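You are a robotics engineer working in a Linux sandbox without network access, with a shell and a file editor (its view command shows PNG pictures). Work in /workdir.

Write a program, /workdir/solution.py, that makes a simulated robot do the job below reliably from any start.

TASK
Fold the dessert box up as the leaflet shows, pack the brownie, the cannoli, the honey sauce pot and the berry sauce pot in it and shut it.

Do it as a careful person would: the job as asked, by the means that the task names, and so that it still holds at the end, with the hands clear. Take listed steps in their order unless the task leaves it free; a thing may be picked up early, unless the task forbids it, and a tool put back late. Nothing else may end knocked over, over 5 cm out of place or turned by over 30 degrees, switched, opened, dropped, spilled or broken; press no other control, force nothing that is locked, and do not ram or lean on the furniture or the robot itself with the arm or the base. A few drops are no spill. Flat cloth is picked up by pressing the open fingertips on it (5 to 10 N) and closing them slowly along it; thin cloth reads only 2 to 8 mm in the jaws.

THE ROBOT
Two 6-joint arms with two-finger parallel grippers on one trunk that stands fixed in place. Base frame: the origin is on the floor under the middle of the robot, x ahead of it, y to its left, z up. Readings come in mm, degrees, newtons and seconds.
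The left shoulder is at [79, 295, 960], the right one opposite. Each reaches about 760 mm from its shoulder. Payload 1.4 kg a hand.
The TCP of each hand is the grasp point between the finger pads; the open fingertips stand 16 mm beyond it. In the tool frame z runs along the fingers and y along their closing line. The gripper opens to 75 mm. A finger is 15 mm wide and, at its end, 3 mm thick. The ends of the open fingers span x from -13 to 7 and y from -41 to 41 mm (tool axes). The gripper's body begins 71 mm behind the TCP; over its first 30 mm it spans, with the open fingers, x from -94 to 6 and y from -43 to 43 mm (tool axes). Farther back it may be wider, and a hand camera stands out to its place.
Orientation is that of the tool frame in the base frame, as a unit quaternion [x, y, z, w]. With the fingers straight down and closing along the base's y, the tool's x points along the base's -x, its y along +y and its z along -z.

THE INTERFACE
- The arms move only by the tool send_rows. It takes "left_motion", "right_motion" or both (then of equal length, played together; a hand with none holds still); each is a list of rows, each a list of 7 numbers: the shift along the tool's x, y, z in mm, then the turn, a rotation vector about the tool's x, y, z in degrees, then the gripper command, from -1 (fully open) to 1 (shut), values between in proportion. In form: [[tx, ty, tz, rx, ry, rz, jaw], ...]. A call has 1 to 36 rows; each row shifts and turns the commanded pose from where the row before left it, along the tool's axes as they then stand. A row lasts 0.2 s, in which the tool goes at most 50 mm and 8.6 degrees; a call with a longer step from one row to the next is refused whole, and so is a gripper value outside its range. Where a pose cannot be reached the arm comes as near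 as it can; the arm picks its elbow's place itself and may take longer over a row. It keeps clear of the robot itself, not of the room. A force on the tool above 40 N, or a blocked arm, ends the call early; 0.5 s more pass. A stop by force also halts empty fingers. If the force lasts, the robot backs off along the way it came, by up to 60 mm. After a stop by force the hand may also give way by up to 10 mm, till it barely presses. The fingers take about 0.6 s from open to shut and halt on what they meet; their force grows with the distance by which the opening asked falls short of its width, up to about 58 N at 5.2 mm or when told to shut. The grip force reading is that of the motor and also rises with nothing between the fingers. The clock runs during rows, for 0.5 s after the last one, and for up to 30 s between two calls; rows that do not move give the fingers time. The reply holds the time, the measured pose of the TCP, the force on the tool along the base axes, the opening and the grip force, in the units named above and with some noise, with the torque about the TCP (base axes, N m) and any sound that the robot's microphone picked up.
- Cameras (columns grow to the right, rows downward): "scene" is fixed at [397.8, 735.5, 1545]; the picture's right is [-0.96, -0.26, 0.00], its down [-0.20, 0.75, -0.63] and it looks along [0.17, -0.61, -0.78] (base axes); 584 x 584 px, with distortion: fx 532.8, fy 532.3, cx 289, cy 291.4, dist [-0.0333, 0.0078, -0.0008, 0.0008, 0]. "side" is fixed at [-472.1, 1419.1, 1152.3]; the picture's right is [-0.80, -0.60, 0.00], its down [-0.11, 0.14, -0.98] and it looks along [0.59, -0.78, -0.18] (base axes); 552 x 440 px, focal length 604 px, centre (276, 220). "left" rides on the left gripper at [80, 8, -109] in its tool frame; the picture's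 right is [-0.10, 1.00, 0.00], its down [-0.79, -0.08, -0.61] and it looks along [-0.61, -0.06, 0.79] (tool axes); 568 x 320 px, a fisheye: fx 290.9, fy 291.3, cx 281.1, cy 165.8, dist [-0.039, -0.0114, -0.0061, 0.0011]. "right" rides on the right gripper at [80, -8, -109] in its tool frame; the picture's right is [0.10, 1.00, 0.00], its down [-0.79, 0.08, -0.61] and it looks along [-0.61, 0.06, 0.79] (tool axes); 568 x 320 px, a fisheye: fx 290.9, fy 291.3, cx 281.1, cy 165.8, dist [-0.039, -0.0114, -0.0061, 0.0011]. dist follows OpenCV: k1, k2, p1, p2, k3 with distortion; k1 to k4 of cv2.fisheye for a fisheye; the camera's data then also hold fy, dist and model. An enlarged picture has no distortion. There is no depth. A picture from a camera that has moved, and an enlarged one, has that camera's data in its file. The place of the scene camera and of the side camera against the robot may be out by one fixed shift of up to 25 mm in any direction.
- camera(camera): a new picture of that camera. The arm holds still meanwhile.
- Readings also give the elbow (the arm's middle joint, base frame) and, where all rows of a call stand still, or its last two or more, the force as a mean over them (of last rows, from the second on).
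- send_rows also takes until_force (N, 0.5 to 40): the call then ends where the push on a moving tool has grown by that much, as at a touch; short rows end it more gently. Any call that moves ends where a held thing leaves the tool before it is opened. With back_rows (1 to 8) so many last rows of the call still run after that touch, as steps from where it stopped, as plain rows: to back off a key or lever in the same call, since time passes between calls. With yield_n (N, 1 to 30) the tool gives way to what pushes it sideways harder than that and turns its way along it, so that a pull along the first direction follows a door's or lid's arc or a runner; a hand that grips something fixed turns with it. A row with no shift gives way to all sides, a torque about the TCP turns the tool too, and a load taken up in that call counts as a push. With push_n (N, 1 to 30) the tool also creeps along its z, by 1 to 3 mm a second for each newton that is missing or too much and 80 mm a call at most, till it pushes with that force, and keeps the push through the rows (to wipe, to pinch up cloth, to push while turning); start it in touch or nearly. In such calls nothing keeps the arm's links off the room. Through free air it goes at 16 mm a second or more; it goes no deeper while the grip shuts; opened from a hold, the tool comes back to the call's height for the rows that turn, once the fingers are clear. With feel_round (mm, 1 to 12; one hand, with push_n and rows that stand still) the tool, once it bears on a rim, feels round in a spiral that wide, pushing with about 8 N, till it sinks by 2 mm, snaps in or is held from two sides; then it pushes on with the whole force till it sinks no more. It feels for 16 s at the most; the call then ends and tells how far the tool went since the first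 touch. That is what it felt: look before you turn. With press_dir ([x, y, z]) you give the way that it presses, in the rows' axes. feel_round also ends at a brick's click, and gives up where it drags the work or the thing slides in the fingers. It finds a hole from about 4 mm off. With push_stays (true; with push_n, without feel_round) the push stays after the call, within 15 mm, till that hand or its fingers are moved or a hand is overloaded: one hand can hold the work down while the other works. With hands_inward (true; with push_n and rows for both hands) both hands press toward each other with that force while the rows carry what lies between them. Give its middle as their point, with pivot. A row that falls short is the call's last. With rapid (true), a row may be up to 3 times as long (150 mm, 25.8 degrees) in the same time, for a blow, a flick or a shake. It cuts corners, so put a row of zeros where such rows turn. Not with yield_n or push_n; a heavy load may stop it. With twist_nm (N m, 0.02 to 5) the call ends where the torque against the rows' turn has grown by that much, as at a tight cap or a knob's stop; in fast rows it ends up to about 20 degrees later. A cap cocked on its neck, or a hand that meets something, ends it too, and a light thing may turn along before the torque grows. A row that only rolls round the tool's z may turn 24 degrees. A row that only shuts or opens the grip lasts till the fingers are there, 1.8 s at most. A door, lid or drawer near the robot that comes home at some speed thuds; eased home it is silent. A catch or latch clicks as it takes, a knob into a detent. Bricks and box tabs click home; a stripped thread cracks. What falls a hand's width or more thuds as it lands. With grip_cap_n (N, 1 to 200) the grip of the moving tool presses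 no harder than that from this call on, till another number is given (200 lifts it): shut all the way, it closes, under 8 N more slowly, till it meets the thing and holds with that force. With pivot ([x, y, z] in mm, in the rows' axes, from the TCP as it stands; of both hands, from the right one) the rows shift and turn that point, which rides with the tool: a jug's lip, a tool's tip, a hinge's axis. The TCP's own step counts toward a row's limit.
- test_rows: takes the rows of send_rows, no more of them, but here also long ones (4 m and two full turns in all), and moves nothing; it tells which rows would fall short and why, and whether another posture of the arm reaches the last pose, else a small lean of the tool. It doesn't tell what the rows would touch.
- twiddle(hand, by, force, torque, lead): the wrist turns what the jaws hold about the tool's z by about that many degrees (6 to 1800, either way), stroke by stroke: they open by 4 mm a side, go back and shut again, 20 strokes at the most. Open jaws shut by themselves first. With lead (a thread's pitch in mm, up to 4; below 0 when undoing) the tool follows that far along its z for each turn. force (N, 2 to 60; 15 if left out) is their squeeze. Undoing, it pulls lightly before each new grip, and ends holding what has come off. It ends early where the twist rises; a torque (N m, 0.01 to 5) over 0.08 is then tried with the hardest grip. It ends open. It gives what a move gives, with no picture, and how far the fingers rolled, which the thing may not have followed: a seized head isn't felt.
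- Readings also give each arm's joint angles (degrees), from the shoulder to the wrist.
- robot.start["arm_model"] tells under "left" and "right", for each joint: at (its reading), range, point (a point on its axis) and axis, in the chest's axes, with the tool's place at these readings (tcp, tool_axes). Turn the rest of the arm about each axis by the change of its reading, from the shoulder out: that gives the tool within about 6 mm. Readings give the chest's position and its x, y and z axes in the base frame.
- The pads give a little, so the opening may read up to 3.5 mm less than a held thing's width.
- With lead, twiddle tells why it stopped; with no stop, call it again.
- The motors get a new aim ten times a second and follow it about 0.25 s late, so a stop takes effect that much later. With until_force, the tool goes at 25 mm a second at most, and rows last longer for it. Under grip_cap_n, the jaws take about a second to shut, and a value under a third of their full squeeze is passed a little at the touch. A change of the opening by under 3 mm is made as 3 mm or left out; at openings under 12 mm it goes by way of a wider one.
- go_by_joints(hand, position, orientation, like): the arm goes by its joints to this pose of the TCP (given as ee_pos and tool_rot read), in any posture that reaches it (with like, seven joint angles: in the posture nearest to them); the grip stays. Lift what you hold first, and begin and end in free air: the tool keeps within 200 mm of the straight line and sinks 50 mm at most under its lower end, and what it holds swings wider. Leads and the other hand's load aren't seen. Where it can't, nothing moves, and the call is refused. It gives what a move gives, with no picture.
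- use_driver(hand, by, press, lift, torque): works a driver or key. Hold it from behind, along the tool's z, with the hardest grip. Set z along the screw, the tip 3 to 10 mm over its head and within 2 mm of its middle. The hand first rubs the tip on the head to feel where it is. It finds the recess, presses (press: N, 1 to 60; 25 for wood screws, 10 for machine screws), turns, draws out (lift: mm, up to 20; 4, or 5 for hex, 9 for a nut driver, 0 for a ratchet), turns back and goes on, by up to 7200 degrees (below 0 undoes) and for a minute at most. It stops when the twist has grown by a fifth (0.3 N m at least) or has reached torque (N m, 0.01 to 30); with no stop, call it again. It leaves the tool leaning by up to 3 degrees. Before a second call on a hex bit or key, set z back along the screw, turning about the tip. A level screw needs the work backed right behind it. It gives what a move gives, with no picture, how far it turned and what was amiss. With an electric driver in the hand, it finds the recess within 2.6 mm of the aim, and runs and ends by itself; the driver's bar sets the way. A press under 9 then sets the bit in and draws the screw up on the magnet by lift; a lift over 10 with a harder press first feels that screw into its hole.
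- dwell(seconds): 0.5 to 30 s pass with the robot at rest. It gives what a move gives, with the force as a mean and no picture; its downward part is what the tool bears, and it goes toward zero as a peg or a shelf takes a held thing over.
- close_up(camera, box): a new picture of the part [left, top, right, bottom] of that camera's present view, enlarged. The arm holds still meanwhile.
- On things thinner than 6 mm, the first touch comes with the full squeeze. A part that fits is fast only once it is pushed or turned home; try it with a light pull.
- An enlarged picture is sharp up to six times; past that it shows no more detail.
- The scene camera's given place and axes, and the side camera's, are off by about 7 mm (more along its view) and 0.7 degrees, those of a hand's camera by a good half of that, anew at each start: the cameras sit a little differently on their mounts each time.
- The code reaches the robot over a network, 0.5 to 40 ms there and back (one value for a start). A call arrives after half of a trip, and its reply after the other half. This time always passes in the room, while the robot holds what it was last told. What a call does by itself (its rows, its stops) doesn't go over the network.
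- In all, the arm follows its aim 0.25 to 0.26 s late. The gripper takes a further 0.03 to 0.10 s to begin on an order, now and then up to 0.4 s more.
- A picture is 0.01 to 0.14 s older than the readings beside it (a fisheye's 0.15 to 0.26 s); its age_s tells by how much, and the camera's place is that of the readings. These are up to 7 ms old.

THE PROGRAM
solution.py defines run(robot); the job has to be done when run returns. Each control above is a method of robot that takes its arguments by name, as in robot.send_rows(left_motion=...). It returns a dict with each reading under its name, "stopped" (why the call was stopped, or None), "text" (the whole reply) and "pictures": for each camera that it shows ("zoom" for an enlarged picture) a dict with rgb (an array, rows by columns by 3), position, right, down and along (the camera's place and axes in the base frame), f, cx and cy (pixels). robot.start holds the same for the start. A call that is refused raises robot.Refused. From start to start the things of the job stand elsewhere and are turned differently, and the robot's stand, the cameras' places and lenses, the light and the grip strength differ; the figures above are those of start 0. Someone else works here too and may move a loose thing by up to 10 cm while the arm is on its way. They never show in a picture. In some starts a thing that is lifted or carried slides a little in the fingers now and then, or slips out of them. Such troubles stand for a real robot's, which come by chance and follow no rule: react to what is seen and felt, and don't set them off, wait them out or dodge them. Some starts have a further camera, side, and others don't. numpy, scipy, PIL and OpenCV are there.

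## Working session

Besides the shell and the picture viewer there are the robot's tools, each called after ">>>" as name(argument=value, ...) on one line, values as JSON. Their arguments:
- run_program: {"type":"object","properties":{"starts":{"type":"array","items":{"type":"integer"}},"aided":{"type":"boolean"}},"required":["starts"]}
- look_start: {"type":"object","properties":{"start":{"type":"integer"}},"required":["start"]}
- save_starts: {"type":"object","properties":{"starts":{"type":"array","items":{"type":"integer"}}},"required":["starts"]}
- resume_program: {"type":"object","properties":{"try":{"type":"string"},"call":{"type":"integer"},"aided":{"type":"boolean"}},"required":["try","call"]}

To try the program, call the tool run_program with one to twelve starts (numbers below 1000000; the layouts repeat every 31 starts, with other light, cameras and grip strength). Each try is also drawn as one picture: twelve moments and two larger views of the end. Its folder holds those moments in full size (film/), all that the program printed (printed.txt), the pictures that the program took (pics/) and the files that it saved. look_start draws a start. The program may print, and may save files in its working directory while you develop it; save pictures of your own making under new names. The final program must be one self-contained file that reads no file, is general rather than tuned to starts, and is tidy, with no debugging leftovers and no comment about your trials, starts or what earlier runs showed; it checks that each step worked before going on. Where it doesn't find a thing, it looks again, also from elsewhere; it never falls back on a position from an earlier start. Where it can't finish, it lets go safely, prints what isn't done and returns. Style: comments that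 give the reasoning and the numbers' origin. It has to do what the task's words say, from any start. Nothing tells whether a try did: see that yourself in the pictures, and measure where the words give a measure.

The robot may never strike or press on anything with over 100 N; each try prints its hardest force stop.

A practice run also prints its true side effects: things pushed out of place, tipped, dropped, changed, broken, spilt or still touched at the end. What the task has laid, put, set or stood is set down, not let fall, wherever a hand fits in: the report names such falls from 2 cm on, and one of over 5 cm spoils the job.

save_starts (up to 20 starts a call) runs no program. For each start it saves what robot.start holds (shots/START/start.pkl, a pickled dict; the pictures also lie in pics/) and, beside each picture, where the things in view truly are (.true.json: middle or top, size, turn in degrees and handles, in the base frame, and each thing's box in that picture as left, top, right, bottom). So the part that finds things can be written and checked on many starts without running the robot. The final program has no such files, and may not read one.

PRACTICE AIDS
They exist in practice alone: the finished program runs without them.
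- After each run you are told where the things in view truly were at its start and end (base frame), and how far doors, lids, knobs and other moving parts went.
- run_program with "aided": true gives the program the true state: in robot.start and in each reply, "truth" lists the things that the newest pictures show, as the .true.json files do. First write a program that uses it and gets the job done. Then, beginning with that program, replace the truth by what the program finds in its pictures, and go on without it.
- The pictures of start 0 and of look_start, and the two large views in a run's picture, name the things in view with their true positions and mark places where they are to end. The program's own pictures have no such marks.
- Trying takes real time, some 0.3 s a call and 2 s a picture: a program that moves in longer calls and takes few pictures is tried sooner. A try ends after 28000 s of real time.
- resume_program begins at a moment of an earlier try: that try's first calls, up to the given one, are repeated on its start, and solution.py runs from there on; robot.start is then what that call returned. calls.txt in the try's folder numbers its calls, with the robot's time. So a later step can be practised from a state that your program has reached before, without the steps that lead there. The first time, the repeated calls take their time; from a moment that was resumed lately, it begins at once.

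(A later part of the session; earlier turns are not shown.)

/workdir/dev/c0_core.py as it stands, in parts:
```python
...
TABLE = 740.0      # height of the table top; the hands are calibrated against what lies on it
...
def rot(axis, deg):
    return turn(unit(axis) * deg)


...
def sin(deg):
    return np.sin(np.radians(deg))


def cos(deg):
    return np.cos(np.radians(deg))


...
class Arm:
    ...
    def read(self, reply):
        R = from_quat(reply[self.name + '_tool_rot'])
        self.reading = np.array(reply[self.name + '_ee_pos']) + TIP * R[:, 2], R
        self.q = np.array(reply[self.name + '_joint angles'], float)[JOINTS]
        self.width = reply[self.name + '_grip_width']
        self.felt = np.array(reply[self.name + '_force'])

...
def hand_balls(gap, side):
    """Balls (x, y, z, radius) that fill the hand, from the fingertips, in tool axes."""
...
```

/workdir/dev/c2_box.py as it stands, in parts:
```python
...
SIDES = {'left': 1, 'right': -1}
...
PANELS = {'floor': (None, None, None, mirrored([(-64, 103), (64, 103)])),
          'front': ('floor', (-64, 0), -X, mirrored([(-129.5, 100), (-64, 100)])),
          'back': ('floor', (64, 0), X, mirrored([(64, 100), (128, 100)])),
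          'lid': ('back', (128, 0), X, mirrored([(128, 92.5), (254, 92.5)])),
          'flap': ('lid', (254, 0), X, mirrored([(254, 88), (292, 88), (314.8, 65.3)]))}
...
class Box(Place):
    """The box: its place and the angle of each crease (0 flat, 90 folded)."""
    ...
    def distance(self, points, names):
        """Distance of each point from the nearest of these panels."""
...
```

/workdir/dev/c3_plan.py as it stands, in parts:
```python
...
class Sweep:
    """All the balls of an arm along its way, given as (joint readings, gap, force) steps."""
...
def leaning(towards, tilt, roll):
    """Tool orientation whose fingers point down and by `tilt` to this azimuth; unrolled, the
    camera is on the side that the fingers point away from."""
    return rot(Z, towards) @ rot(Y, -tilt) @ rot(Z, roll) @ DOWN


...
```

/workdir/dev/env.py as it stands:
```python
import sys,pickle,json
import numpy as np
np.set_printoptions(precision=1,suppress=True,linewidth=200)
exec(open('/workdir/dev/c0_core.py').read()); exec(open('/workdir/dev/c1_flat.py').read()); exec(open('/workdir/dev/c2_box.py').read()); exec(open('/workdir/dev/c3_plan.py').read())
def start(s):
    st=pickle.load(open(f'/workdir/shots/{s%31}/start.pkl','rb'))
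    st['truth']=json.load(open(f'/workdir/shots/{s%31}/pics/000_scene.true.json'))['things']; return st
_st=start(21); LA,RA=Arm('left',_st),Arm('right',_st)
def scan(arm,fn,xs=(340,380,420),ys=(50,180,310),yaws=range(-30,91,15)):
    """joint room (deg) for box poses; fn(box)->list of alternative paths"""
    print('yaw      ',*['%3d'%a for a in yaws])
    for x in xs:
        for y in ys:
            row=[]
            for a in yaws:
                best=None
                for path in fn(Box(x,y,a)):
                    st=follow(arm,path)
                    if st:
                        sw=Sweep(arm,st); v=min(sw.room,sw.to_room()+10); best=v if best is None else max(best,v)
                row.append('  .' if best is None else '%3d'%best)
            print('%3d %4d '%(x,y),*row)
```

```bash
cd /workdir
cat dev/e8.py; echo ------; cat dev/e21.py
```

```text
def land(L,arm,pose,point,finger,height=(40,14,4)):
    """pose(shift) -> path entry; come down in stages, making up for the error read on the way"""
    bias=np.zeros(3)
    for h in height:
        L.g.move({arm:[pose(bias+h*Z)]},200 if h==height[0] else 70)
        err=L.box.tip(arm,finger)-point-h*Z; print('   land',h,err)
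        bias[:2]-=0.8*err[:2]
    return bias
def front(L):
    g=L.g; l=g.left; b=L.box; L.only=['F']
    h=np.array([-62,60,CARD]); u=-X; ax=cross(u,Z); R0=axes(-Z,Y)
    def pose(a,gap,H=0,shift=0,jaw=None): return b.pose(h+shift,rot(ax,a)@R0,gap,-u,-H*Z,jaw)
    g.move({l:[pose(-3,75,0,90*Z)]},240)
    bias=land(L,l,lambda d:pose(-3,75,0,d+2*X),h+2*X,-u)
    L.go(l,[pose(-3,75,4,bias+2*X),pose(-3,75,22,bias+2*X)],'press',40,-u)
    h=L.box.tip(l,-u); h[2]=CARD
    for k,(C,top) in enumerate([(10,36),(14,38),(20,38),(20,38),(20,38)]):
        L.go(l,[pose(-3,l.width-5,22,jaw=0)],'close',60,-u,wait=4,grip_cap_n=C)
        w=l.width
        if w<10: break
        L.go(l,[pose(top,w,22,jaw=0)],'roll',60,-u)
        if l.width<10: break
        L.go(l,[pose(top,l.width,22,jaw=75),pose(-3,min(75,l.width+12),22,jaw=75)],'back',80,-u)
    L.shot([-64,60,30],100)
def lean(L):
    g=L.g; l=g.left; b=L.sense(); L.only=['F']; R0=axes(-Z,Y)
    def pose(a,H=0,up=0,jaw=0): return b.pose(np.array([-64,60,0])+rot(Y,a)@[0,0,4+up],rot(Y,a)@R0,3,None,-H*Z,jaw)
    L.go(l,[pose(0,6)],'pinch',60,grip_cap_n=40,wait=2)
    for a in (12,23):
        L.go(l,[pose(a,6)],'lean%d'%a,60,wait=1)
    L.go(l,[pose(5,6),pose(5,0,jaw=60),pose(0,0,100,jaw=60)],'free',100)
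    g.reply=L.robot.dwell(seconds=3); L.rep(l,'3s')
def run(robot):
    Lab(robot).play(front,lean)
------
def front(L): L.box.angles['front']=50
def move1(L):
    L.box=Box(390,146,75,L.box.angles); l=L.g.left; L.g.move({l:[L.box.pose([-64,60,60],axes(-Z,Y),3)]})
def drag(L,arm,to):
    g=L.g; b=L.box; p,R=arm.true(arm.goal)[:2]; p,R=b.local(p),b.R.T@R
    L.go(arm,[Box(*(b.xya+t*(np.array(to)-b.xya))).pose(p,R,3,jaw=0) for t in np.linspace(0,1,6)],'drag',100,wait=1); L.box=Box(*to,b.angles)
def turn50(L):
    L.only=['F']; L.sense(); drag(L,L.g.left,(385,146,50)); let_go(L,L.g.left,40); L.sense()
def stroke(L):
    g=L.g; l,r=g.arms; L.only=['F','B','lid','tuck']; b=L.sense(); u=X; h=np.array([248,40,CARD])
    def pose(o,a,gap,H=0,shift=0,jaw=None): return b.pose(h+shift,tool(u,-a,o[0],0,o[1]),gap,-u,-H*Z,jaw)
    opts=[(abs(a)/5,(k,a)) for k in (1,-1) for a in (0,-10,10)]
    o=opts[pick(l,[(c,[pose(o,-3,75,0,50*Z),pose(o,-3,75),pose(o,48,65)]) for c,o in opts])][1]; print(o)
    travel(g,l,pose(o,-3,75,0,45*Z),b); bias=np.zeros(3)
    for z in (14,4):
        g.move({l:[pose(o,-3,75,0,bias+z*Z)]},70); err=b.tip(l,-u)-h-z*Z; print('   land',z,err); bias[:2]-=0.8*err[:2]
    L.go(l,[pose(o,-3,75,4,bias),pose(o,-3,75,20,bias)],'press',40,-u)
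    h=b.tip(l,-u); h[2]=CARD
    for C in (7,9,14):
        L.go(l,[pose(o,-3,l.width-5,20,jaw=0)],'close',60,-u,wait=4,grip_cap_n=C); w=l.width
        L.go(l,[pose(o,48,w,20,jaw=0)],'roll',75,-u,wait=4)
        if l.width<22: break
        L.go(l,[pose(o,48,l.width,20,jaw=75),pose(o,-3,min(75,l.width+12),20,jaw=75)],'back',90,-u)
    g.reply=L.robot.dwell(seconds=3); L.rep(l,'3s',-u)
    L.go(l,[pose(o,48,l.width,20,jaw=60),pose(o,20,60,12),pose(o,10,60,0),pose(o,5,60,0,15*Z)],'open',100,-u)
    L.box=b.folded({'flap':66}); L.sense()
def chain(b,o,plate,psi,f=(0,0),d=22,gap=3,jaw=0):
    p=np.array([64,o[2],1.4])+rot(-Y,plate)@(189.5*X)+rot(-Y,psi)@(d*X)
    return b.pose(p,rot(-Y,psi-90)@rot(X,o[1])@tool(X,0,o[0]),gap,None,rot(-Y,plate)@[f[0],0,f[1]],jaw)
def swing_parts(b,o):
    c=lambda *a,**k: chain(b,o,*a,**k)
    return [[c(0,90,gap=60,jaw=60)],[c(0,90)],[c(a,np.interp(a,[0,20,95],[90,100,148]),(0,1.6)) for a in (10,20,35,50,65,80,95)],[c(80,140,(0,1)),c(65,128),c(52,116)]]
def over_parts(b,o):
    R=rot(X,o[1])@tool(X,o[2],o[0])
    def at(a,r,f=0,out=0,z=0): return b.pose(np.array([64,40,1.4])+rot(-Y,a)@[r,0,-4-out]+z*Z+out*X*0,R,75,-X,rot(-Y,a)@[0,0,f])
    def ridge(a,f=0,back=0,z=-22): return b.pose(np.array([64,40,1.4])+rot(-Y,a)@[190,0,0]+[9+back,0,z],R,75,-X,[-f,0,0])
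    return [[ridge(50,0,22,70)],[ridge(50,0,22,-15)],[ridge(60,1.5),ridge(75,1.5),ridge(90,1.5)],[at(100,150,2),at(106,100,3)],[at(112,56,5)],[at(126,54,6)],[at(140,54,7)],[at(155,54,9)],[at(155,54,9)],[at(135,54,4),at(110,54,1),at(95,54,0,15),at(90,60,0,35,200)]]
def backwall(L):
    g=L.g; l,r=g.arms; b=L.sense(); L.only=['F','B','lid','tuck','lbe']
    k=1 if (b.R.T@l.pose()[1][:,0])@tool(X,0,1)[:,0]>0 else -1
    opts=[(abs(a)/10,(k,a,40)) for a in (0,-10,10,-20,20)]
    o=opts[pick(l,[(c,sum(swing_parts(b,o),[])) for c,o in opts])][1]; P=swing_parts(b,o); print(o)
    opts=[(abs(a)/10+abs(t-10)/10,(k,a,t)) for a in (0,-10,10,-20,20) for t in (10,0,20)]
    o2=opts[pick(l,[(c,sum(over_parts(b,o),[])[:-1]) for c,o in opts])][1]; Q=over_parts(b,o2); print(o2); L.mem['o2']=o2
    held(L,l,sum(P,[])[::2]+sum(Q,[])[:-1:2],[b.folded({'back':a}) for a in (100,130,158)],[(20,-190),(20,-215),(0,-225)],18,first=False); b=L.sense(); P=swing_parts(b,o)
    g.move({l:P[0]},100); L.go(l,P[1],'pinch',60,grip_cap_n=200,wait=3)
    L.go(l,P[2][:3],'35',130); L.go(l,P[2][3:],'95',170); g.reply=L.robot.dwell(seconds=3); L.rep(l,'3s'); L.shot([80,0,90],220)
    L.go(l,P[3],'down',170); let_go(L,l,60,60); L.box=b.folded({'back':52}); L.sense()
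def over(L):
    g=L.g; l,r=g.arms; b=L.sense(); L.only=['F','B','lid','tuck','lbe']; Q=over_parts(b,L.mem['o2']); L.finger=-X; L.rep(l,'start')
    travel(g,l,Q[0][0],b); L.go(l,Q[1],'behind',150,-X); L.go(l,Q[2],'90',150,-X); L.go(l,Q[3],'106',150,-X); g.push(l,Q[4:9],120,18); L.shot([30,0,60],190)
    g.reply=L.robot.dwell(seconds=7); L.rep(l,'7s',-X); L.go(l,Q[9][:-1],'off',150,-X)
    p,R=r.true(r.goal)[:2]; g.move({r:[(p,R),(p-60*R[:,2],R)]},200); L.box=b.folded({'back':90}); L.sense(); L.shot([60,0,80],220)
def run(robot):
    Lab(robot).play(front,move1,turn50,stroke,backwall,over)
```

```bash
cd /workdir; python3 - <<'E'
import cv2,numpy as np
ims=[cv2.resize(cv2.imread(f'shots/{s}/pics/000_scene.png'),(330,330),interpolation=cv2.INTER_AREA) for s in (0,1,2,3,4,5,8,9,10,11,12,13,16,18,22,26,27,28,29,30)]
cv2.imwrite('pics/m.png',np.vstack([np.hstack(ims[i:i+5]) for i in range(0,20,5)]))
E
```

```text
(no output)
```

View /workdir/pics/m.png

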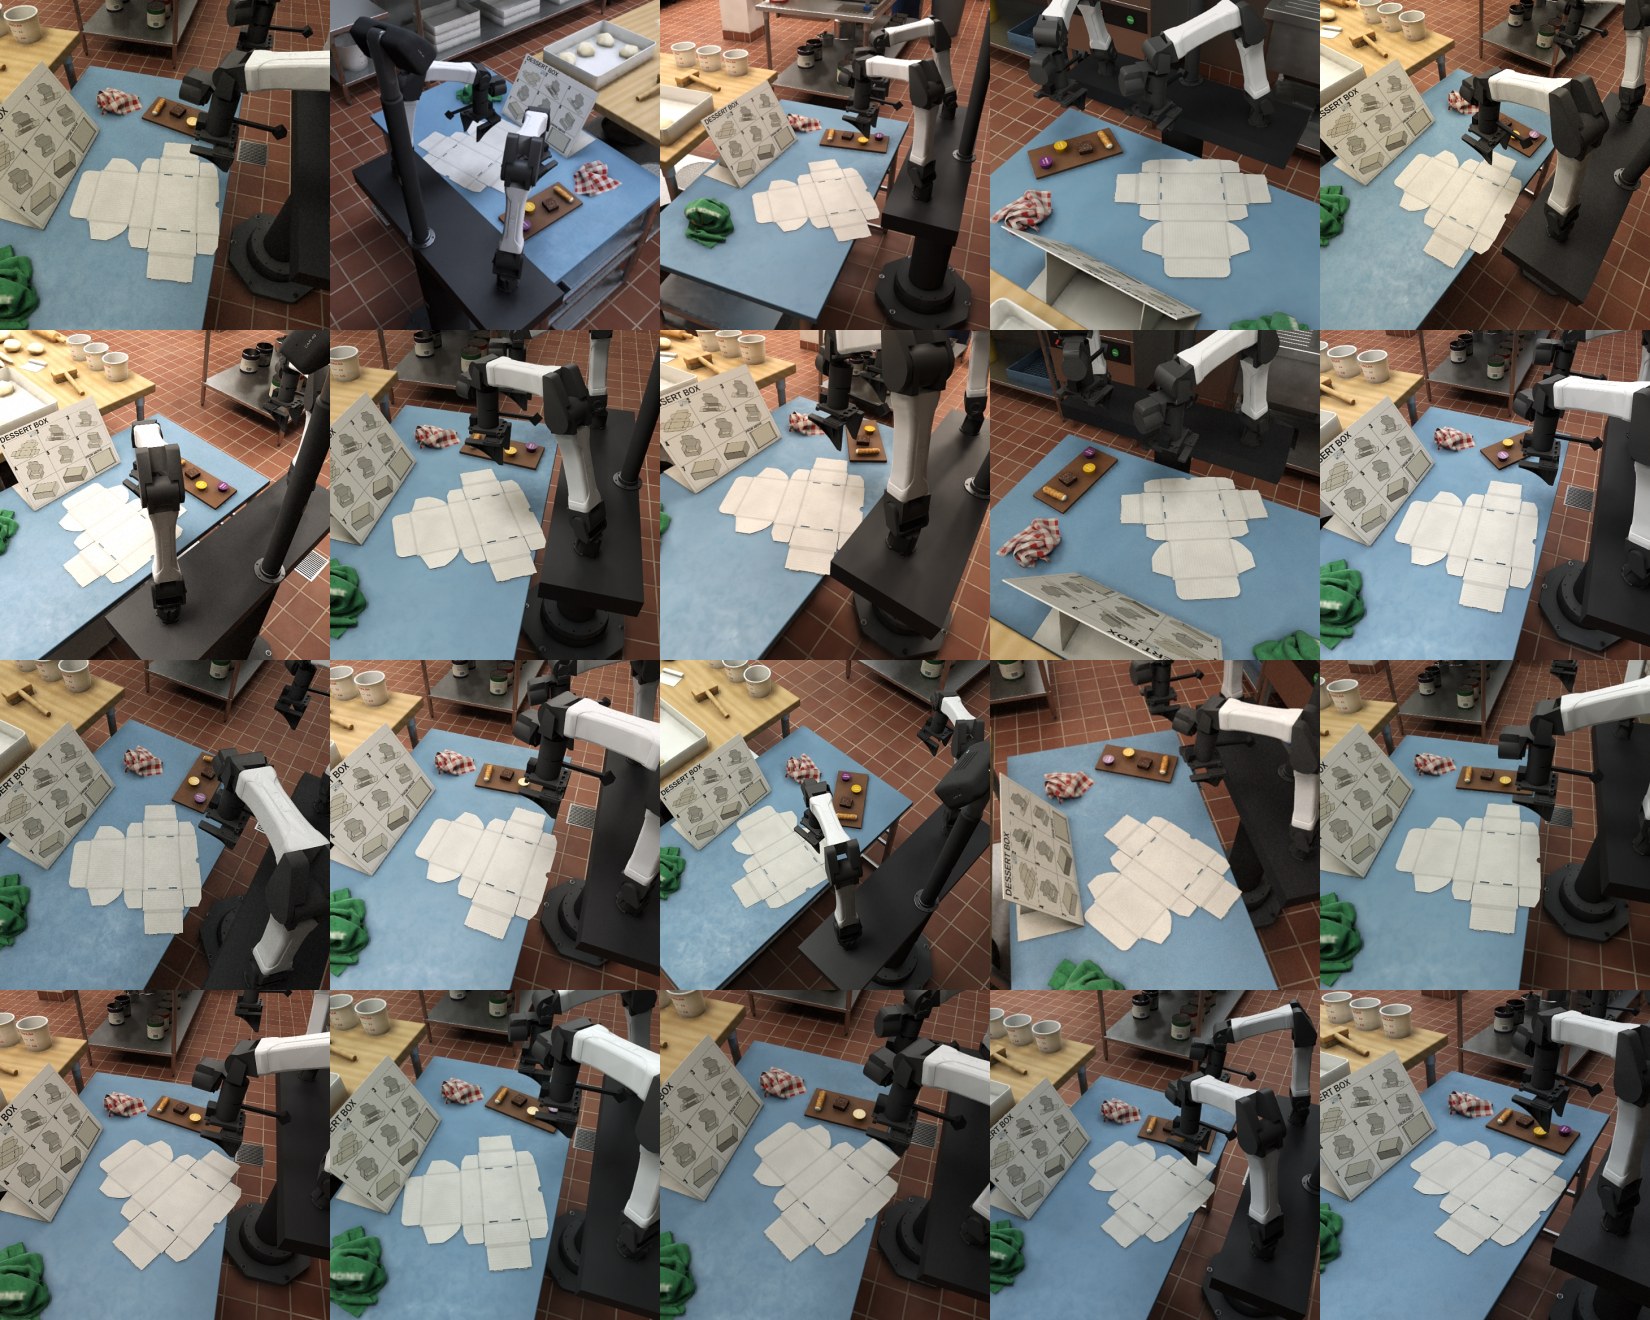

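```bash
cd /workdir; cat > dev/pack1.py <<'E'
exec(open('/workdir/dev/env.py').read())
from scipy.optimize import differential_evolution
import sys
def mk(lid,wings):
    A={'front':90,'back':90,'lid':lid,'flap':66}
    for n in SIDES: A.update({n+' front ear':90,n+' back ear':90,n+' outer':90,n+' top':90,n+' inner':90,n+' wing':102 if n in wings else 0})
    return Box(0,0,0,{**Box(0,0,0).angles,**A})
names=[n for n in PANELS if n!='floor' and 'ear' not in n and 'top' not in n]
def field(b):
    g=np.mgrid[-260:140:4,-260:260:4,0:280:4].astype(float); P=g.reshape(3,-1).T+[0,0,TABLE]
    return b.distance(P,names).reshape(g.shape[1:])
half={'c':(30,0,13.5),'b':(22,20,3),'p':(0,0,22)}
def dist(pts,k,x,y,a):
    d=(pts[:,:2]-[x,y])@rot(Z,a)[:2,:2]; h=half[k]; e=np.hypot(np.maximum(np.abs(d[:,0])-h[0],0),np.maximum(np.abs(d[:,1])-h[1],0))-h[2]
    return np.where(pts[:,2]>25,np.hypot(np.maximum(e,0),pts[:,2]-25),e)
def ring(k,x,y,a):
    h=half[k]; t=np.radians(np.arange(0,360,22.5)+11); p=np.c_[np.sign(np.cos(t))*h[0]+h[2]*np.cos(t),np.sign(np.sin(t))*h[1]+h[2]*np.sin(t)]; p=np.vstack([p,[[0,h[1]+h[2]],[0,-h[1]-h[2]],[h[0]+h[2],0],[-h[0]-h[2],0]]])
    return np.c_[p@rot(Z,a)[:2,:2].T+[x,y],np.zeros(len(p))]
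B={k:hand_balls(2*(h[1]+h[2])+8,-1) for k,h in half.items()}
for k in B: B[k]=np.vstack([B[k],[[-44,0,-190,33],[-44,0,-220,33]]])
def score(v,order,F):
    out=[]; done=[]
    for k,(x,y,a,t) in zip(order,v.reshape(4,4)):
        R=leaning(a,t,0); c=B[k][:,:3]@R.T+[x,y,11]; r=B[k][:,3]
        out.append((map_coordinates(F,((c-[-260,-260,0])/4).T,order=1,mode='nearest')-r).min()+3)
        o=ring(k,x,y,a); out.append(min(o[:,0].min()+57,62-o[:,0].max(),81-np.abs(o[:,1]).max()))
        for d in done: out+=[(dist(c,*d)-r).min(),dist(o,*d).min()]
        done.append((k,x,y,a))
    return -min(out)-0.01*np.mean(np.minimum(out,20))
for lid,wings in ((0,['left']),(0,[]),(-30,['left','right'])):
  F=field(mk(lid,wings))
  for az0 in (10,40,70):
    res=[]
    for order in ('cppb','pcpb'):
        r=differential_evolution(score,[(-40,45),(-65,65),(az0-30,az0+30),(22,40)]*4,args=(order,F),popsize=5,maxiter=130,seed=1,polish=False,mutation=(0.4,0.8),recombination=0.8)
        res.append((round(-r.fun,1),order,r.x.reshape(4,4).round().astype(int).tolist()))
    print(lid,wings,az0,max(res),flush=True)
E
time timeout 570 python3 dev/pack1.py
```

```text
0 ['left'] 10 (np.float64(1.2), 'pcpb', [[20, 16, 0, 38], [-12, 48, 23, 32], [-21, -45, -3, 23], [-19, -45, -4, 24]])
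0 ['left'] 40 (np.float64(-3.1), 'pcpb', [[0, -37, 21, 32], [-22, 25, 48, 23], [1, -35, 27, 32], [3, 37, 49, 29]])
0 ['left'] 70 (np.float64(-1.7), 'pcpb', [[-36, 0, 61, 38], [13, -14, 60, 34], [-37, -42, 63, 33], [-23, 49, 52, 39]])
0 [] 10 (np.float64(4.2), 'pcpb', [[23, 54, 17, 40], [-10, 17, -15, 33], [-30, -31, 0, 22], [19, -41, 0, 32]])
0 [] 40 (np.float64(-0.2), 'pcpb', [[17, 38, 12, 40], [13, -38, 36, 35], [-28, 12, 26, 40], [-26, 13, 16, 22]])
0 [] 70 (np.float64(-1.2), 'pcpb', [[-36, 43, 55, 40], [13, 13, 64, 34], [-7, -54, 77, 24], [-9, -54, 87, 25]])
-30 ['left', 'right'] 10 (np.float64(4.9), 'pcpb', [[24, 12, -7, 27], [21, -44, 40, 25], [-19, -17, 0, 31], [-27, 42, 1, 22]])
-30 ['left', 'right'] 40 (np.float64(3.3), 'pcpb', [[17, -45, 67, 26], [-14, 44, 42, 24], [-25, -24, 10, 22], [31, 14, 10, 28]])
-30 ['left', 'right'] 70 (np.float64(-1.1), 'pcpb', [[20, -39, 69, 28], [31, 38, 53, 31], [-36, 47, 90, 25], [-35, -55, 90, 29]])
real	2m18.372s
user	2m18.555s
sys	0m2.231s
```

```bash
cd /workdir; ls; ls dev; wc -l dev/c[0-9]_*.py dev/dbg.py dev/x_tools.py dev/e38.py dev/e8.py dev/e21.py; cat mk.sh; cat dev/c0_core.py
```

```text
__pycache__
dev
mk.sh
pics
runs
shots
solution.py
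start0
an1.py
an2.py
an3.py
an4.py
an5.py
an6.py
an7.py
base.py
c0_core.py
c1_flat.py
c2_box.py
c3_plan.py
cal14.pkl
cal17.pkl
cal19.pkl
cal21.pkl
cal25.pkl
ck
dbg.py
e1.py
e10.py
e11.py
e12.py
e13.py
e14.py
e15.py
e16.py
e17.py
e18.py
e19.py
e2.py
e20.py
e21.py
e22.py
e23.py
e24.py
e25.py
e26.py
e27.py
e28.py
e29.py
e3.py
e30.py
e31.py
e32.py
e33.py
e34.py
e35.py
e36.py
e37.py
e38.py
e4.py
e5.py
e6.py
e7.py
e8.py
e9.py
env.py
fake.py
fit19.pkl
fit25.pkl
kin.py
lf.py
lg.py
lock
pack1.py
rect.py
x_tools.py
  425 dev/c0_core.py
  130 dev/c1_flat.py
   78 dev/c2_box.py
  154 dev/c3_plan.py
   94 dev/dbg.py
   36 dev/x_tools.py
  232 dev/e38.py
   34 dev/e8.py
   55 dev/e21.py
 1238 total
#!/bin/bash
cd /workdir/dev; cat c[0-9]_*.py dbg.py x_tools.py "$@" > ../solution.py; python3 -m py_compile ../solution.py
import re
from itertools import product

import cv2
import numpy as np
from scipy.ndimage import map_coordinates
from scipy.optimize import least_squares
from scipy.sparse.csgraph import dijkstra
from scipy.spatial.distance import cdist

X, Y, Z = np.eye(3)
TABLE = 740.0      # height of the table top; the hands are calibrated against what lies on it
CARD = 2.8         # thickness of the board


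class Failed(Exception):
    """A step could not be brought to its end."""


# ---------------------------------------------------------------- geometry

def unit(v):
    v = np.asarray(v, float)
    return v / np.linalg.norm(v)


def cross(a, b):
    a, b = np.asarray(a, float), np.asarray(b, float)
    return a[..., [1, 2, 0]] * b[..., [2, 0, 1]] - a[..., [2, 0, 1]] * b[..., [1, 2, 0]]


def turn(w):
    """Rotation matrix of a rotation vector in degrees."""
    return cv2.Rodrigues(np.radians(np.asarray(w, float)))[0]


def rot(axis, deg):
    return turn(unit(axis) * deg)


def rotvec(R):
    """Rotation vector in degrees of a rotation matrix."""
    v = np.array([R[2, 1] - R[1, 2], R[0, 2] - R[2, 0], R[1, 0] - R[0, 1]]) / 2
    s, c = np.sqrt(v @ v), (np.trace(R) - 1) / 2
    if s < 1e-6:
        return np.degrees(v if c > 0 else cv2.Rodrigues(R)[0].ravel())
    return np.degrees(v * np.arctan2(s, c) / s)


def from_quat(q):
    x, y, z, w = unit(q)
    return np.array([[1 - 2 * (y * y + z * z), 2 * (x * y - z * w), 2 * (x * z + y * w)],
                     [2 * (x * y + z * w), 1 - 2 * (x * x + z * z), 2 * (y * z - x * w)],
                     [2 * (x * z - y * w), 2 * (y * z + x * w), 1 - 2 * (x * x + y * y)]])


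def axes(z, x):
    """Tool orientation with the fingers along z and their straight edge towards x."""
    z, x = unit(z), np.asarray(x, float)
    x = unit(x - z * (x @ z))
    return np.column_stack([x, cross(z, x), z])


def sin(deg):
    return np.sin(np.radians(deg))


def cos(deg):
    return np.cos(np.radians(deg))


def azimuth(v):
    return np.degrees(np.arctan2(v[1], v[0]))


DOWN = axes(-Z, -X)


# ---------------------------------------------------------------- arms

JOINTS = [0, 1, 3, 4, 5, 6]     # the readings list seven joints, of which the third is fixed
TIP = 16.0                      # the fingertips stand this far beyond the TCP
# A joint rests short of its aim by friction / stiffness (degrees); the aim leads it by as much.
SLACK = np.array([0.3, 1.6, 0.95, 1.2, 0.95, 1.0])
# Stiffness of the joints (N m / rad), from how far they give under a known push.
STIFF = np.array([80, 80, 80, 10, 10, 10.0])
MOST_LEAD = 15  # degrees; from about 20 on the robot takes the arm for blocked
FLEX = 0.1      # the links give by this share more, which the motors' readings do not show
# Unknown errors of an arm and their likely size: six joint zeros (degrees), shift (mm) and turn
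# of the whole arm against the table, shift and turn of the camera on its mount.
ERRORS = np.array([2, 2, 2, 3, 3, 3, 15, 15, 10, .7, .7, 2, 3, 3, 3, .4, .4, .4])


class Arm:
    """Kinematics of one arm. Poses are those of the point midway between the fingertips."""

    def __init__(self, name, start):
        self.name = name
        model = start['arm_model'][name]
        chest, origin = np.array(start['chest axes']).T, np.array(start['chest position'])
        self.at = np.array(model['at'])[JOINTS]
        self.limits = np.array(model['range'])[JOINTS]
        self.points = np.array(model['point'])[JOINTS] @ chest.T + origin
        self.axes = np.array([unit(chest @ a) for a in np.array(model['axis'])[JOINTS]])
        tool = chest @ np.array(model['tool_axes']).T
        self.R0 = axes(tool[:, 2], tool[:, 0])
        self.p0 = chest @ model['tcp'] + origin + TIP * self.R0[:, 2]
        self.errors = np.zeros(len(ERRORS))
        self.read(start)
        camera, (p, R) = View(start['pictures'][name]), self.reading
        self.mount = R.T @ (camera.p - p), R.T @ camera.R
        self.aim = self.reading         # the commanded pose, which the rows shift and turn
        self.goal = self.q.copy()       # where the joints are meant to be
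        self.way = np.zeros(6)          # the way each joint last went
        self.trim = np.zeros(6)         # what the readings have shown to be missing in the aim
        self.force = np.zeros(6)
        self.gap = self.width
        self.lost = False               # whether the robot has changed the commanded pose

    def read(self, reply):
        R = from_quat(reply[self.name + '_tool_rot'])
        self.reading = np.array(reply[self.name + '_ee_pos']) + TIP * R[:, 2], R
        self.q = np.array(reply[self.name + '_joint angles'], float)[JOINTS]
        self.width = reply[self.name + '_grip_width']
        self.felt = np.array(reply[self.name + '_force'])

    def chain(self, q):
        """Pose as the robot reckons it, with each joint's place and axis."""
        R, t = np.eye(3), np.zeros(3)
        P, A = np.zeros((6, 3)), np.zeros((6, 3))
        for i in range(6):
            P[i], A[i] = R @ self.points[i] + t, R @ self.axes[i]
            R = R @ turn(self.axes[i] * (q[i] - self.at[i]))
            t = P[i] - R @ self.points[i]
        return R @ self.p0 + t, R @ self.R0, P, A

    def true(self, q, errors=None):
        """The same with the calibrated errors put in."""
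        e = self.errors if errors is None else errors
        p, R, P, A = self.chain(q + e[:6])
        W, middle = turn(e[9:12]), np.array([400, 100, TABLE])
        shift = middle + e[6:9] - W @ middle
        return W @ p + shift, W @ R, P @ W.T + shift, A @ W.T

    def pose(self):
        return self.true(self.q - FLEX * self.lead(self.q, self.force))[:2]

    def missing(self):
        """The further force that would bring the fingertips from where they are to their goal."""
        p, _, P, A = self.true(self.goal)
        J = cross(A, p - P).T
        return np.linalg.solve(J / (1000 * STIFF) @ J.T + 0.3 * np.eye(3), p - self.pose()[0])

    def solve(self, p, R, q, errors=None):
        """Joint readings that put the fingertips at (p, R), or None if out of range."""
        q = np.array(q, float)
        for _ in range(25):
            p0, R0, P, A = self.true(q, errors)
            miss = np.r_[p - p0, 200 * np.radians(rotvec(R @ R0.T))]
            if np.abs(miss).max() < 0.05:
                return q
            J = np.vstack([cross(A, p0 - P).T, 200 * A.T])
            step = np.degrees(np.linalg.solve(J.T @ J + 25 * np.eye(6), J.T @ miss))
            q = np.clip(q + step * min(1, 25 / np.abs(step).max()), *self.limits.T)
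        return None

    def room(self, q):
        """Degrees left to the nearest joint limit; the stretched elbow counts as one."""
        return min((q - self.limits[:, 0]).min(), (self.limits[:, 1] - q).min(), q[2] - 22)

    def lead(self, q, force):
        """How far the aim must lie beyond the joints for the fingertips to exert this force (N) and
        moment (N mm)."""
        p, _, P, A = self.true(q)
        return np.degrees((cross(A, p - P) @ force[:3] + A @ force[3:]) / 1000 / STIFF)

    def trace(self, path, speed):
        """Joint goals, one for each row, through the poses (p, R[, gap[, force]]) of a path."""
        q, gap, force = self.goal, self.gap, self.force
        p, R = self.true(q)[:2]
        steps = []
        for pose in path:
            p1, R1 = np.asarray(pose[0], float), pose[1]
            gap1 = gap if len(pose) < 3 or pose[2] is None else pose[2]
            force1 = np.r_[pose[3] if len(pose) > 3 else [], np.zeros(6)][:6]
            w = rotvec(R1 @ R.T)
            n = int(np.ceil(max(np.linalg.norm(p1 - p) / (0.2 * speed), np.linalg.norm(w) / min(7, speed / 12),
                                np.linalg.norm((force1 - force)[:3]) / 5, 1e-6)))
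            for t in np.arange(1, n + 1) / n:
                q = self.solve(p + t * (p1 - p), turn(t * w) @ R, q)
                if q is None:
                    raise Failed('the %s arm does not reach %s' % (self.name, np.round(p1)))
                steps.append((q, gap1, force + t * (force1 - force)))
            p, R, gap, force = p1, R1, gap1, force1
        return steps

    def rows(self, steps):
        """Rows that lead the joints to these goals against their friction."""
        rows = []
        for q, gap, force in steps:
            change = q - self.goal
            way = np.where(np.abs(change) > 0.08, np.sign(change), self.way)
            self.trim[way != self.way] = 0
            self.goal, self.way, self.gap, self.force = q, way, gap, force
            lead = (1 + FLEX) * self.lead(q, force)
            aim = q + way * SLACK + self.trim + lead * min(1, MOST_LEAD / (np.linalg.norm(lead) + 1e-6))
            p1, R1 = self.chain(np.clip(aim, self.limits[:, 0] + 2, self.limits[:, 1] - 2))[:2]
            p, R = self.aim
            shift, w = (p1 - TIP * R1[:, 2]) - (p - TIP * R[:, 2]), rotvec(R.T @ R1)
            n = int(np.ceil(max(np.linalg.norm(shift) / 49, np.linalg.norm(w) / 8.5, 1e-6)))
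            for i in range(n):
                rows.append([float(v) for v in (*(R @ turn(w * i / n)).T @ shift / n, *w / n,
                                                np.clip(1 - gap / 37.5, -1, 1))])
            self.aim = p1, R1
        return rows


class Rig:
    """The robot: moves the arms along paths and takes pictures."""

    def __init__(self, robot):
        self.robot = robot
        self.left, self.right = Arm('left', robot.start), Arm('right', robot.start)
        self.arms = (self.left, self.right)
        self.reply = robot.start
        self.clicks = 0
        self.sliding = True     # whether card may leave the jaws without that ending a move

    def other(self, arm):
        return self.right if arm is self.left else self.left

    def send(self, steps, **options):
        """Play steps (joint goals, gap, force) for the arms given. False if the robot stopped them."""
        count = max(map(len, steps.values()))
        steps = {arm: s + s[-1:] * (count - len(s)) for arm, s in steps.items()}
        done = resumed = 0
        while done < count:
            rows, index = {arm: [] for arm in steps}, []
            while done + len(set(index)) < count and len(index) < 32:
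                i = done + len(set(index))
                new = {arm: arm.rows([s[i]]) for arm, s in steps.items()}
                most = max(map(len, new.values()))
                for arm, r in new.items():
                    rows[arm] += r + [[0.0] * 6 + r[-1][6:]] * (most - len(r))
                index += [i] * most
            before = {arm: arm.reading for arm in self.arms}
            self.reply = self.robot.send_rows(**{a.name + '_motion': r for a, r in rows.items()}, **options)
            text, stopped = self.reply['text'], self.reply['stopped']
            self.clicks += text.count('click')
            note(self)
            for arm in self.arms:
                arm.read(self.reply)
            done = index[-1] + 1
            short = [arm for arm in rows if arm.name + ' hand out of reach' in text]
            if not stopped and not short:
                continue
            meant = {arm: (arm.goal, arm.gap, arm.force) for arm in self.arms}
            for arm in self.arms if stopped else short:     # the measured pose has become the commanded one
                arm.aim, arm.goal, arm.lost = arm.reading if arm in rows else before[arm], arm.q.copy(), True
                arm.way, arm.trim, arm.force = np.zeros(6), np.zeros(6), np.zeros(6)
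            row = re.search(r'row (\d+).*left the tool', stopped or '')
            if not (row and self.sliding and resumed < 4):
                return False
            # Go on from that row; the stop has let both hands go slack, so build their forces up anew.
            done = min(index[min(int(row[1]), len(index)) - 1], count - 1)
            steps = {**{arm: [m] * count for arm, m in meant.items() if m[2].any()}, **steps}
            n = int(max(np.linalg.norm(s[done][2][:3]) for s in steps.values()) / 4) + 1
            steps = {arm: [(*s[done][:2], s[done][2] * (i + 1) / n) for i in range(n)] + s[done + 1:]
                     for arm, s in steps.items()}
            count, done, resumed = n + count - done - 1, 0, resumed + 1
        return True

    def regain(self, arm):
        """Command the pose that the hand has, so that the commanded pose is known again."""
        reply, name = self.reply, arm.name
        try:
            self.reply = self.robot.go_by_joints(hand=name, position=reply[name + '_ee_pos'],
                                                 orientation=reply[name + '_tool_rot'],
                                                 like=reply[name + '_joint angles'])
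        except self.robot.Refused:
            return
        arm.aim, arm.goal, arm.way, arm.lost = arm.reading, arm.q.copy(), np.zeros(6), False
        arm.read(self.reply)

    def move(self, paths, speed=200, wait=0, **options):
        """Play a path for each of the arms given; wait adds rows at rest."""
        steps = {arm: arm.trace(path, speed) for arm, path in paths.items()}
        return self.send({arm: s + s[-1:] * wait for arm, s in steps.items()}, **options)

    def push(self, arm, paths, speed=100, most=26):
        """Play paths against a spring: each makes up for the force that the last one lacked."""
        extra = np.zeros(6)
        for path in paths:
            path = [(p, R, gap, force + extra) for p, R, gap, force in path]
            path = [(p, R, gap, force * min(1, most / (np.linalg.norm(force[:3]) + 1e-6))) for p, R, gap, force in path]
            if not self.move({arm: path}, speed):
                return False
            extra[:3] += 0.7 * arm.missing()
            trace(arm, extra)
        return True

    def swing(self, arm, goals, gap=None, wait=0):
        """Go through these joint readings in straight lines in joint space."""
        line = [arm.goal]
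        for q in goals:
            n = 1
            while True:     # as few rows as keep each within the robot's limits
                leg = [line[-1] + (q - line[-1]) * t for t in np.arange(n + 1) / n]
                poses = [arm.chain(v)[:2] for v in leg]
                worst = max(max(np.linalg.norm(b[0] - a[0]) / 45, np.linalg.norm(rotvec(b[1] @ a[1].T)) / 8)
                            for a, b in zip(poses, poses[1:]))
                if worst <= 1:
                    break
                n = max(n + 1, int(n * worst))
            line += leg[1:]
        gap = arm.gap if gap is None else gap
        return self.send({arm: [(v, gap, np.zeros(6)) for v in line[1:] + line[-1:] * wait]})

    def settle(self, arms, within=1.5, rounds=3):
        """Work the joints that rest off their goal closer to it. Only for hands in free air."""
        for _ in range(rounds):
            off = [a for a in arms if np.linalg.norm(a.true(a.goal)[0] - a.pose()[0]) > within]
            if not off:
                return
            for arm in off:
                miss = arm.goal - arm.q
                way = np.where(np.abs(miss) > 0.15, np.sign(miss), arm.way)
                arm.trim = np.clip(np.where(way == arm.way, arm.trim + 0.8 * miss, 0), -1.5, 1.5)
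                arm.way = way
            self.send({a: [(a.goal, a.gap, a.force)] for a in off})

    def look(self, arm):
        """A picture from this hand's camera, with what is needed to place it."""
        return hand_view(arm, self.robot.camera(camera=arm.name)['pictures'][arm.name])


# ---------------------------------------------------------------- cameras

class View:
    """A picture with the place of its camera; the columns of R are right, down and along."""

    def __init__(self, picture):
        self.rgb = picture['rgb']
        self.p = np.array(picture['position'], float)
        self.R = np.column_stack([picture[k] for k in ('right', 'down', 'along')]).astype(float)
        self.f = np.array([picture['f'], picture.get('fy', picture['f'])])
        self.centre = np.array([picture['cx'], picture['cy']])
        self.dist = picture.get('dist')
        self.fisheye = picture.get('model') == 'fisheye'
        self.smooth = cv2.GaussianBlur(self.rgb.astype(np.float32), (0, 0), 0.7)

    def project(self, points, place=None):
        p, R = place or (self.p, self.R)
        x, y, z = np.moveaxis((points - p) @ R, -1, 0)
        k = self.dist
        if self.fisheye:
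            r = np.hypot(x, y) + 1e-9
            t = np.arctan2(r, z)
            t2 = np.minimum(t, 1.3) ** 2
            s = t * (1 + t2 * (k[0] + t2 * (k[1] + t2 * (k[2] + t2 * k[3])))) / r
            a, b = x * s, y * s
        else:
            z = np.maximum(z, 1e-3)
            a, b = x / z, y / z
            if k is not None:
                r2 = np.minimum(a * a + b * b, 1.5)
                g = 1 + r2 * (k[0] + r2 * (k[1] + r2 * k[4]))
                a, b = (a * g + 2 * k[2] * a * b + k[3] * (r2 + 2 * a * a),
                        b * g + k[2] * (r2 + 2 * b * b) + 2 * k[3] * a * b)
        return np.stack([a, b], -1) * self.f + self.centre

    def inside(self, pixels, margin=3):
        size = np.array(self.rgb.shape[1::-1])
        return ((pixels > margin) & (pixels < size - 1 - margin)).all(-1)

    def colours(self, pixels):
        return np.stack([map_coordinates(self.smooth[..., k], [pixels[..., 1], pixels[..., 0]], order=1)
                         for k in range(3)], -1)


def hand_view(arm, picture):
    view = View(picture)
    R = view.R @ arm.mount[1].T      # the camera's given place tells where the hand was read to be
    view.arm, view.q = arm, arm.solve(view.p - R @ arm.mount[0], R, arm.q, np.zeros(len(ERRORS)))
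    if view.q is None:
        view.q = arm.q.copy()
    view.p, view.R = camera_place(view, arm.errors)
    return view


def camera_place(view, errors):
    p, R = view.arm.true(view.q, errors)[:2]
    return p + R @ (view.arm.mount[0] + errors[12:15]), R @ turn(errors[15:18]) @ view.arm.mount[1]


# ---------------------------------------------------------------- clearance

def hand_balls(gap, side):
    """Balls (x, y, z, radius) that fill the hand, from the fingertips, in tool axes."""
    balls = []
    for s in (-1, 1):
        y = gap / 2
        balls += [(x, s * (y + dy), z, r) for x, dy, z, r in (
            (4, 2, -2, 2.5), (-3, 2, -2, 2.5), (3, 3, -14, 4), (-14, 3, -14, 4), (1, 5, -30, 6), (-13, 5, -30, 6),
            (-27, 5, -30, 6), (-1, 9, -47, 8), (-21, 9, -47, 8), (-41, 9, -47, 8),
            (-5, 14, -67, 12), (-31, 14, -67, 12), (-57, 14, -69, 12), (-84, 14, -74, 10))]
        balls += [(x, s * 30, -93, 15) for x in (-8, -44, -80)]
    balls += [(-8, 0, -93, 15), (-88, 0, -103, 20), (-44, 0, -120, 31), (-44, 0, -155, 31),
              (10, 4 * side, -148, 7), (35, 5 * side, -146, 7), (60, 6 * side, -143, 7), (90, 8 * side, -138, 21)]
    return np.array(balls, float)


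def arm_balls(arm, q, gap):
    """Centres and radii of balls that fill the hand, the wrist and the forearm."""
    p, R, P, A = arm.true(q)
    hand = hand_balls(gap, np.sign(arm.points[0, 1]))
    wrist = P[4] + A[4] * ((P[5] - P[4]) @ A[4])     # where the last two axes meet
    link = [(wrist, 33), (wrist + 0.9 * (P[4] - wrist), 33), (P[3] + 12 * A[3], 35), (P[3] - 12 * A[3], 35)]
    link += [(P[3] + t * (P[2] - P[3]), 32) for t in (0.25, 0.5, 0.75)] + [(P[2], 50)]
    return (np.vstack([hand[:, :3] @ R.T + p, [c for c, _ in link]]), np.r_[hand[:, 3], [r for _, r in link]])


def between(a, b):
    """Least distance between two sets of balls."""
    return (np.linalg.norm(a[0][:, None] - b[0], axis=2) - a[1][:, None] - b[1]).min()
```

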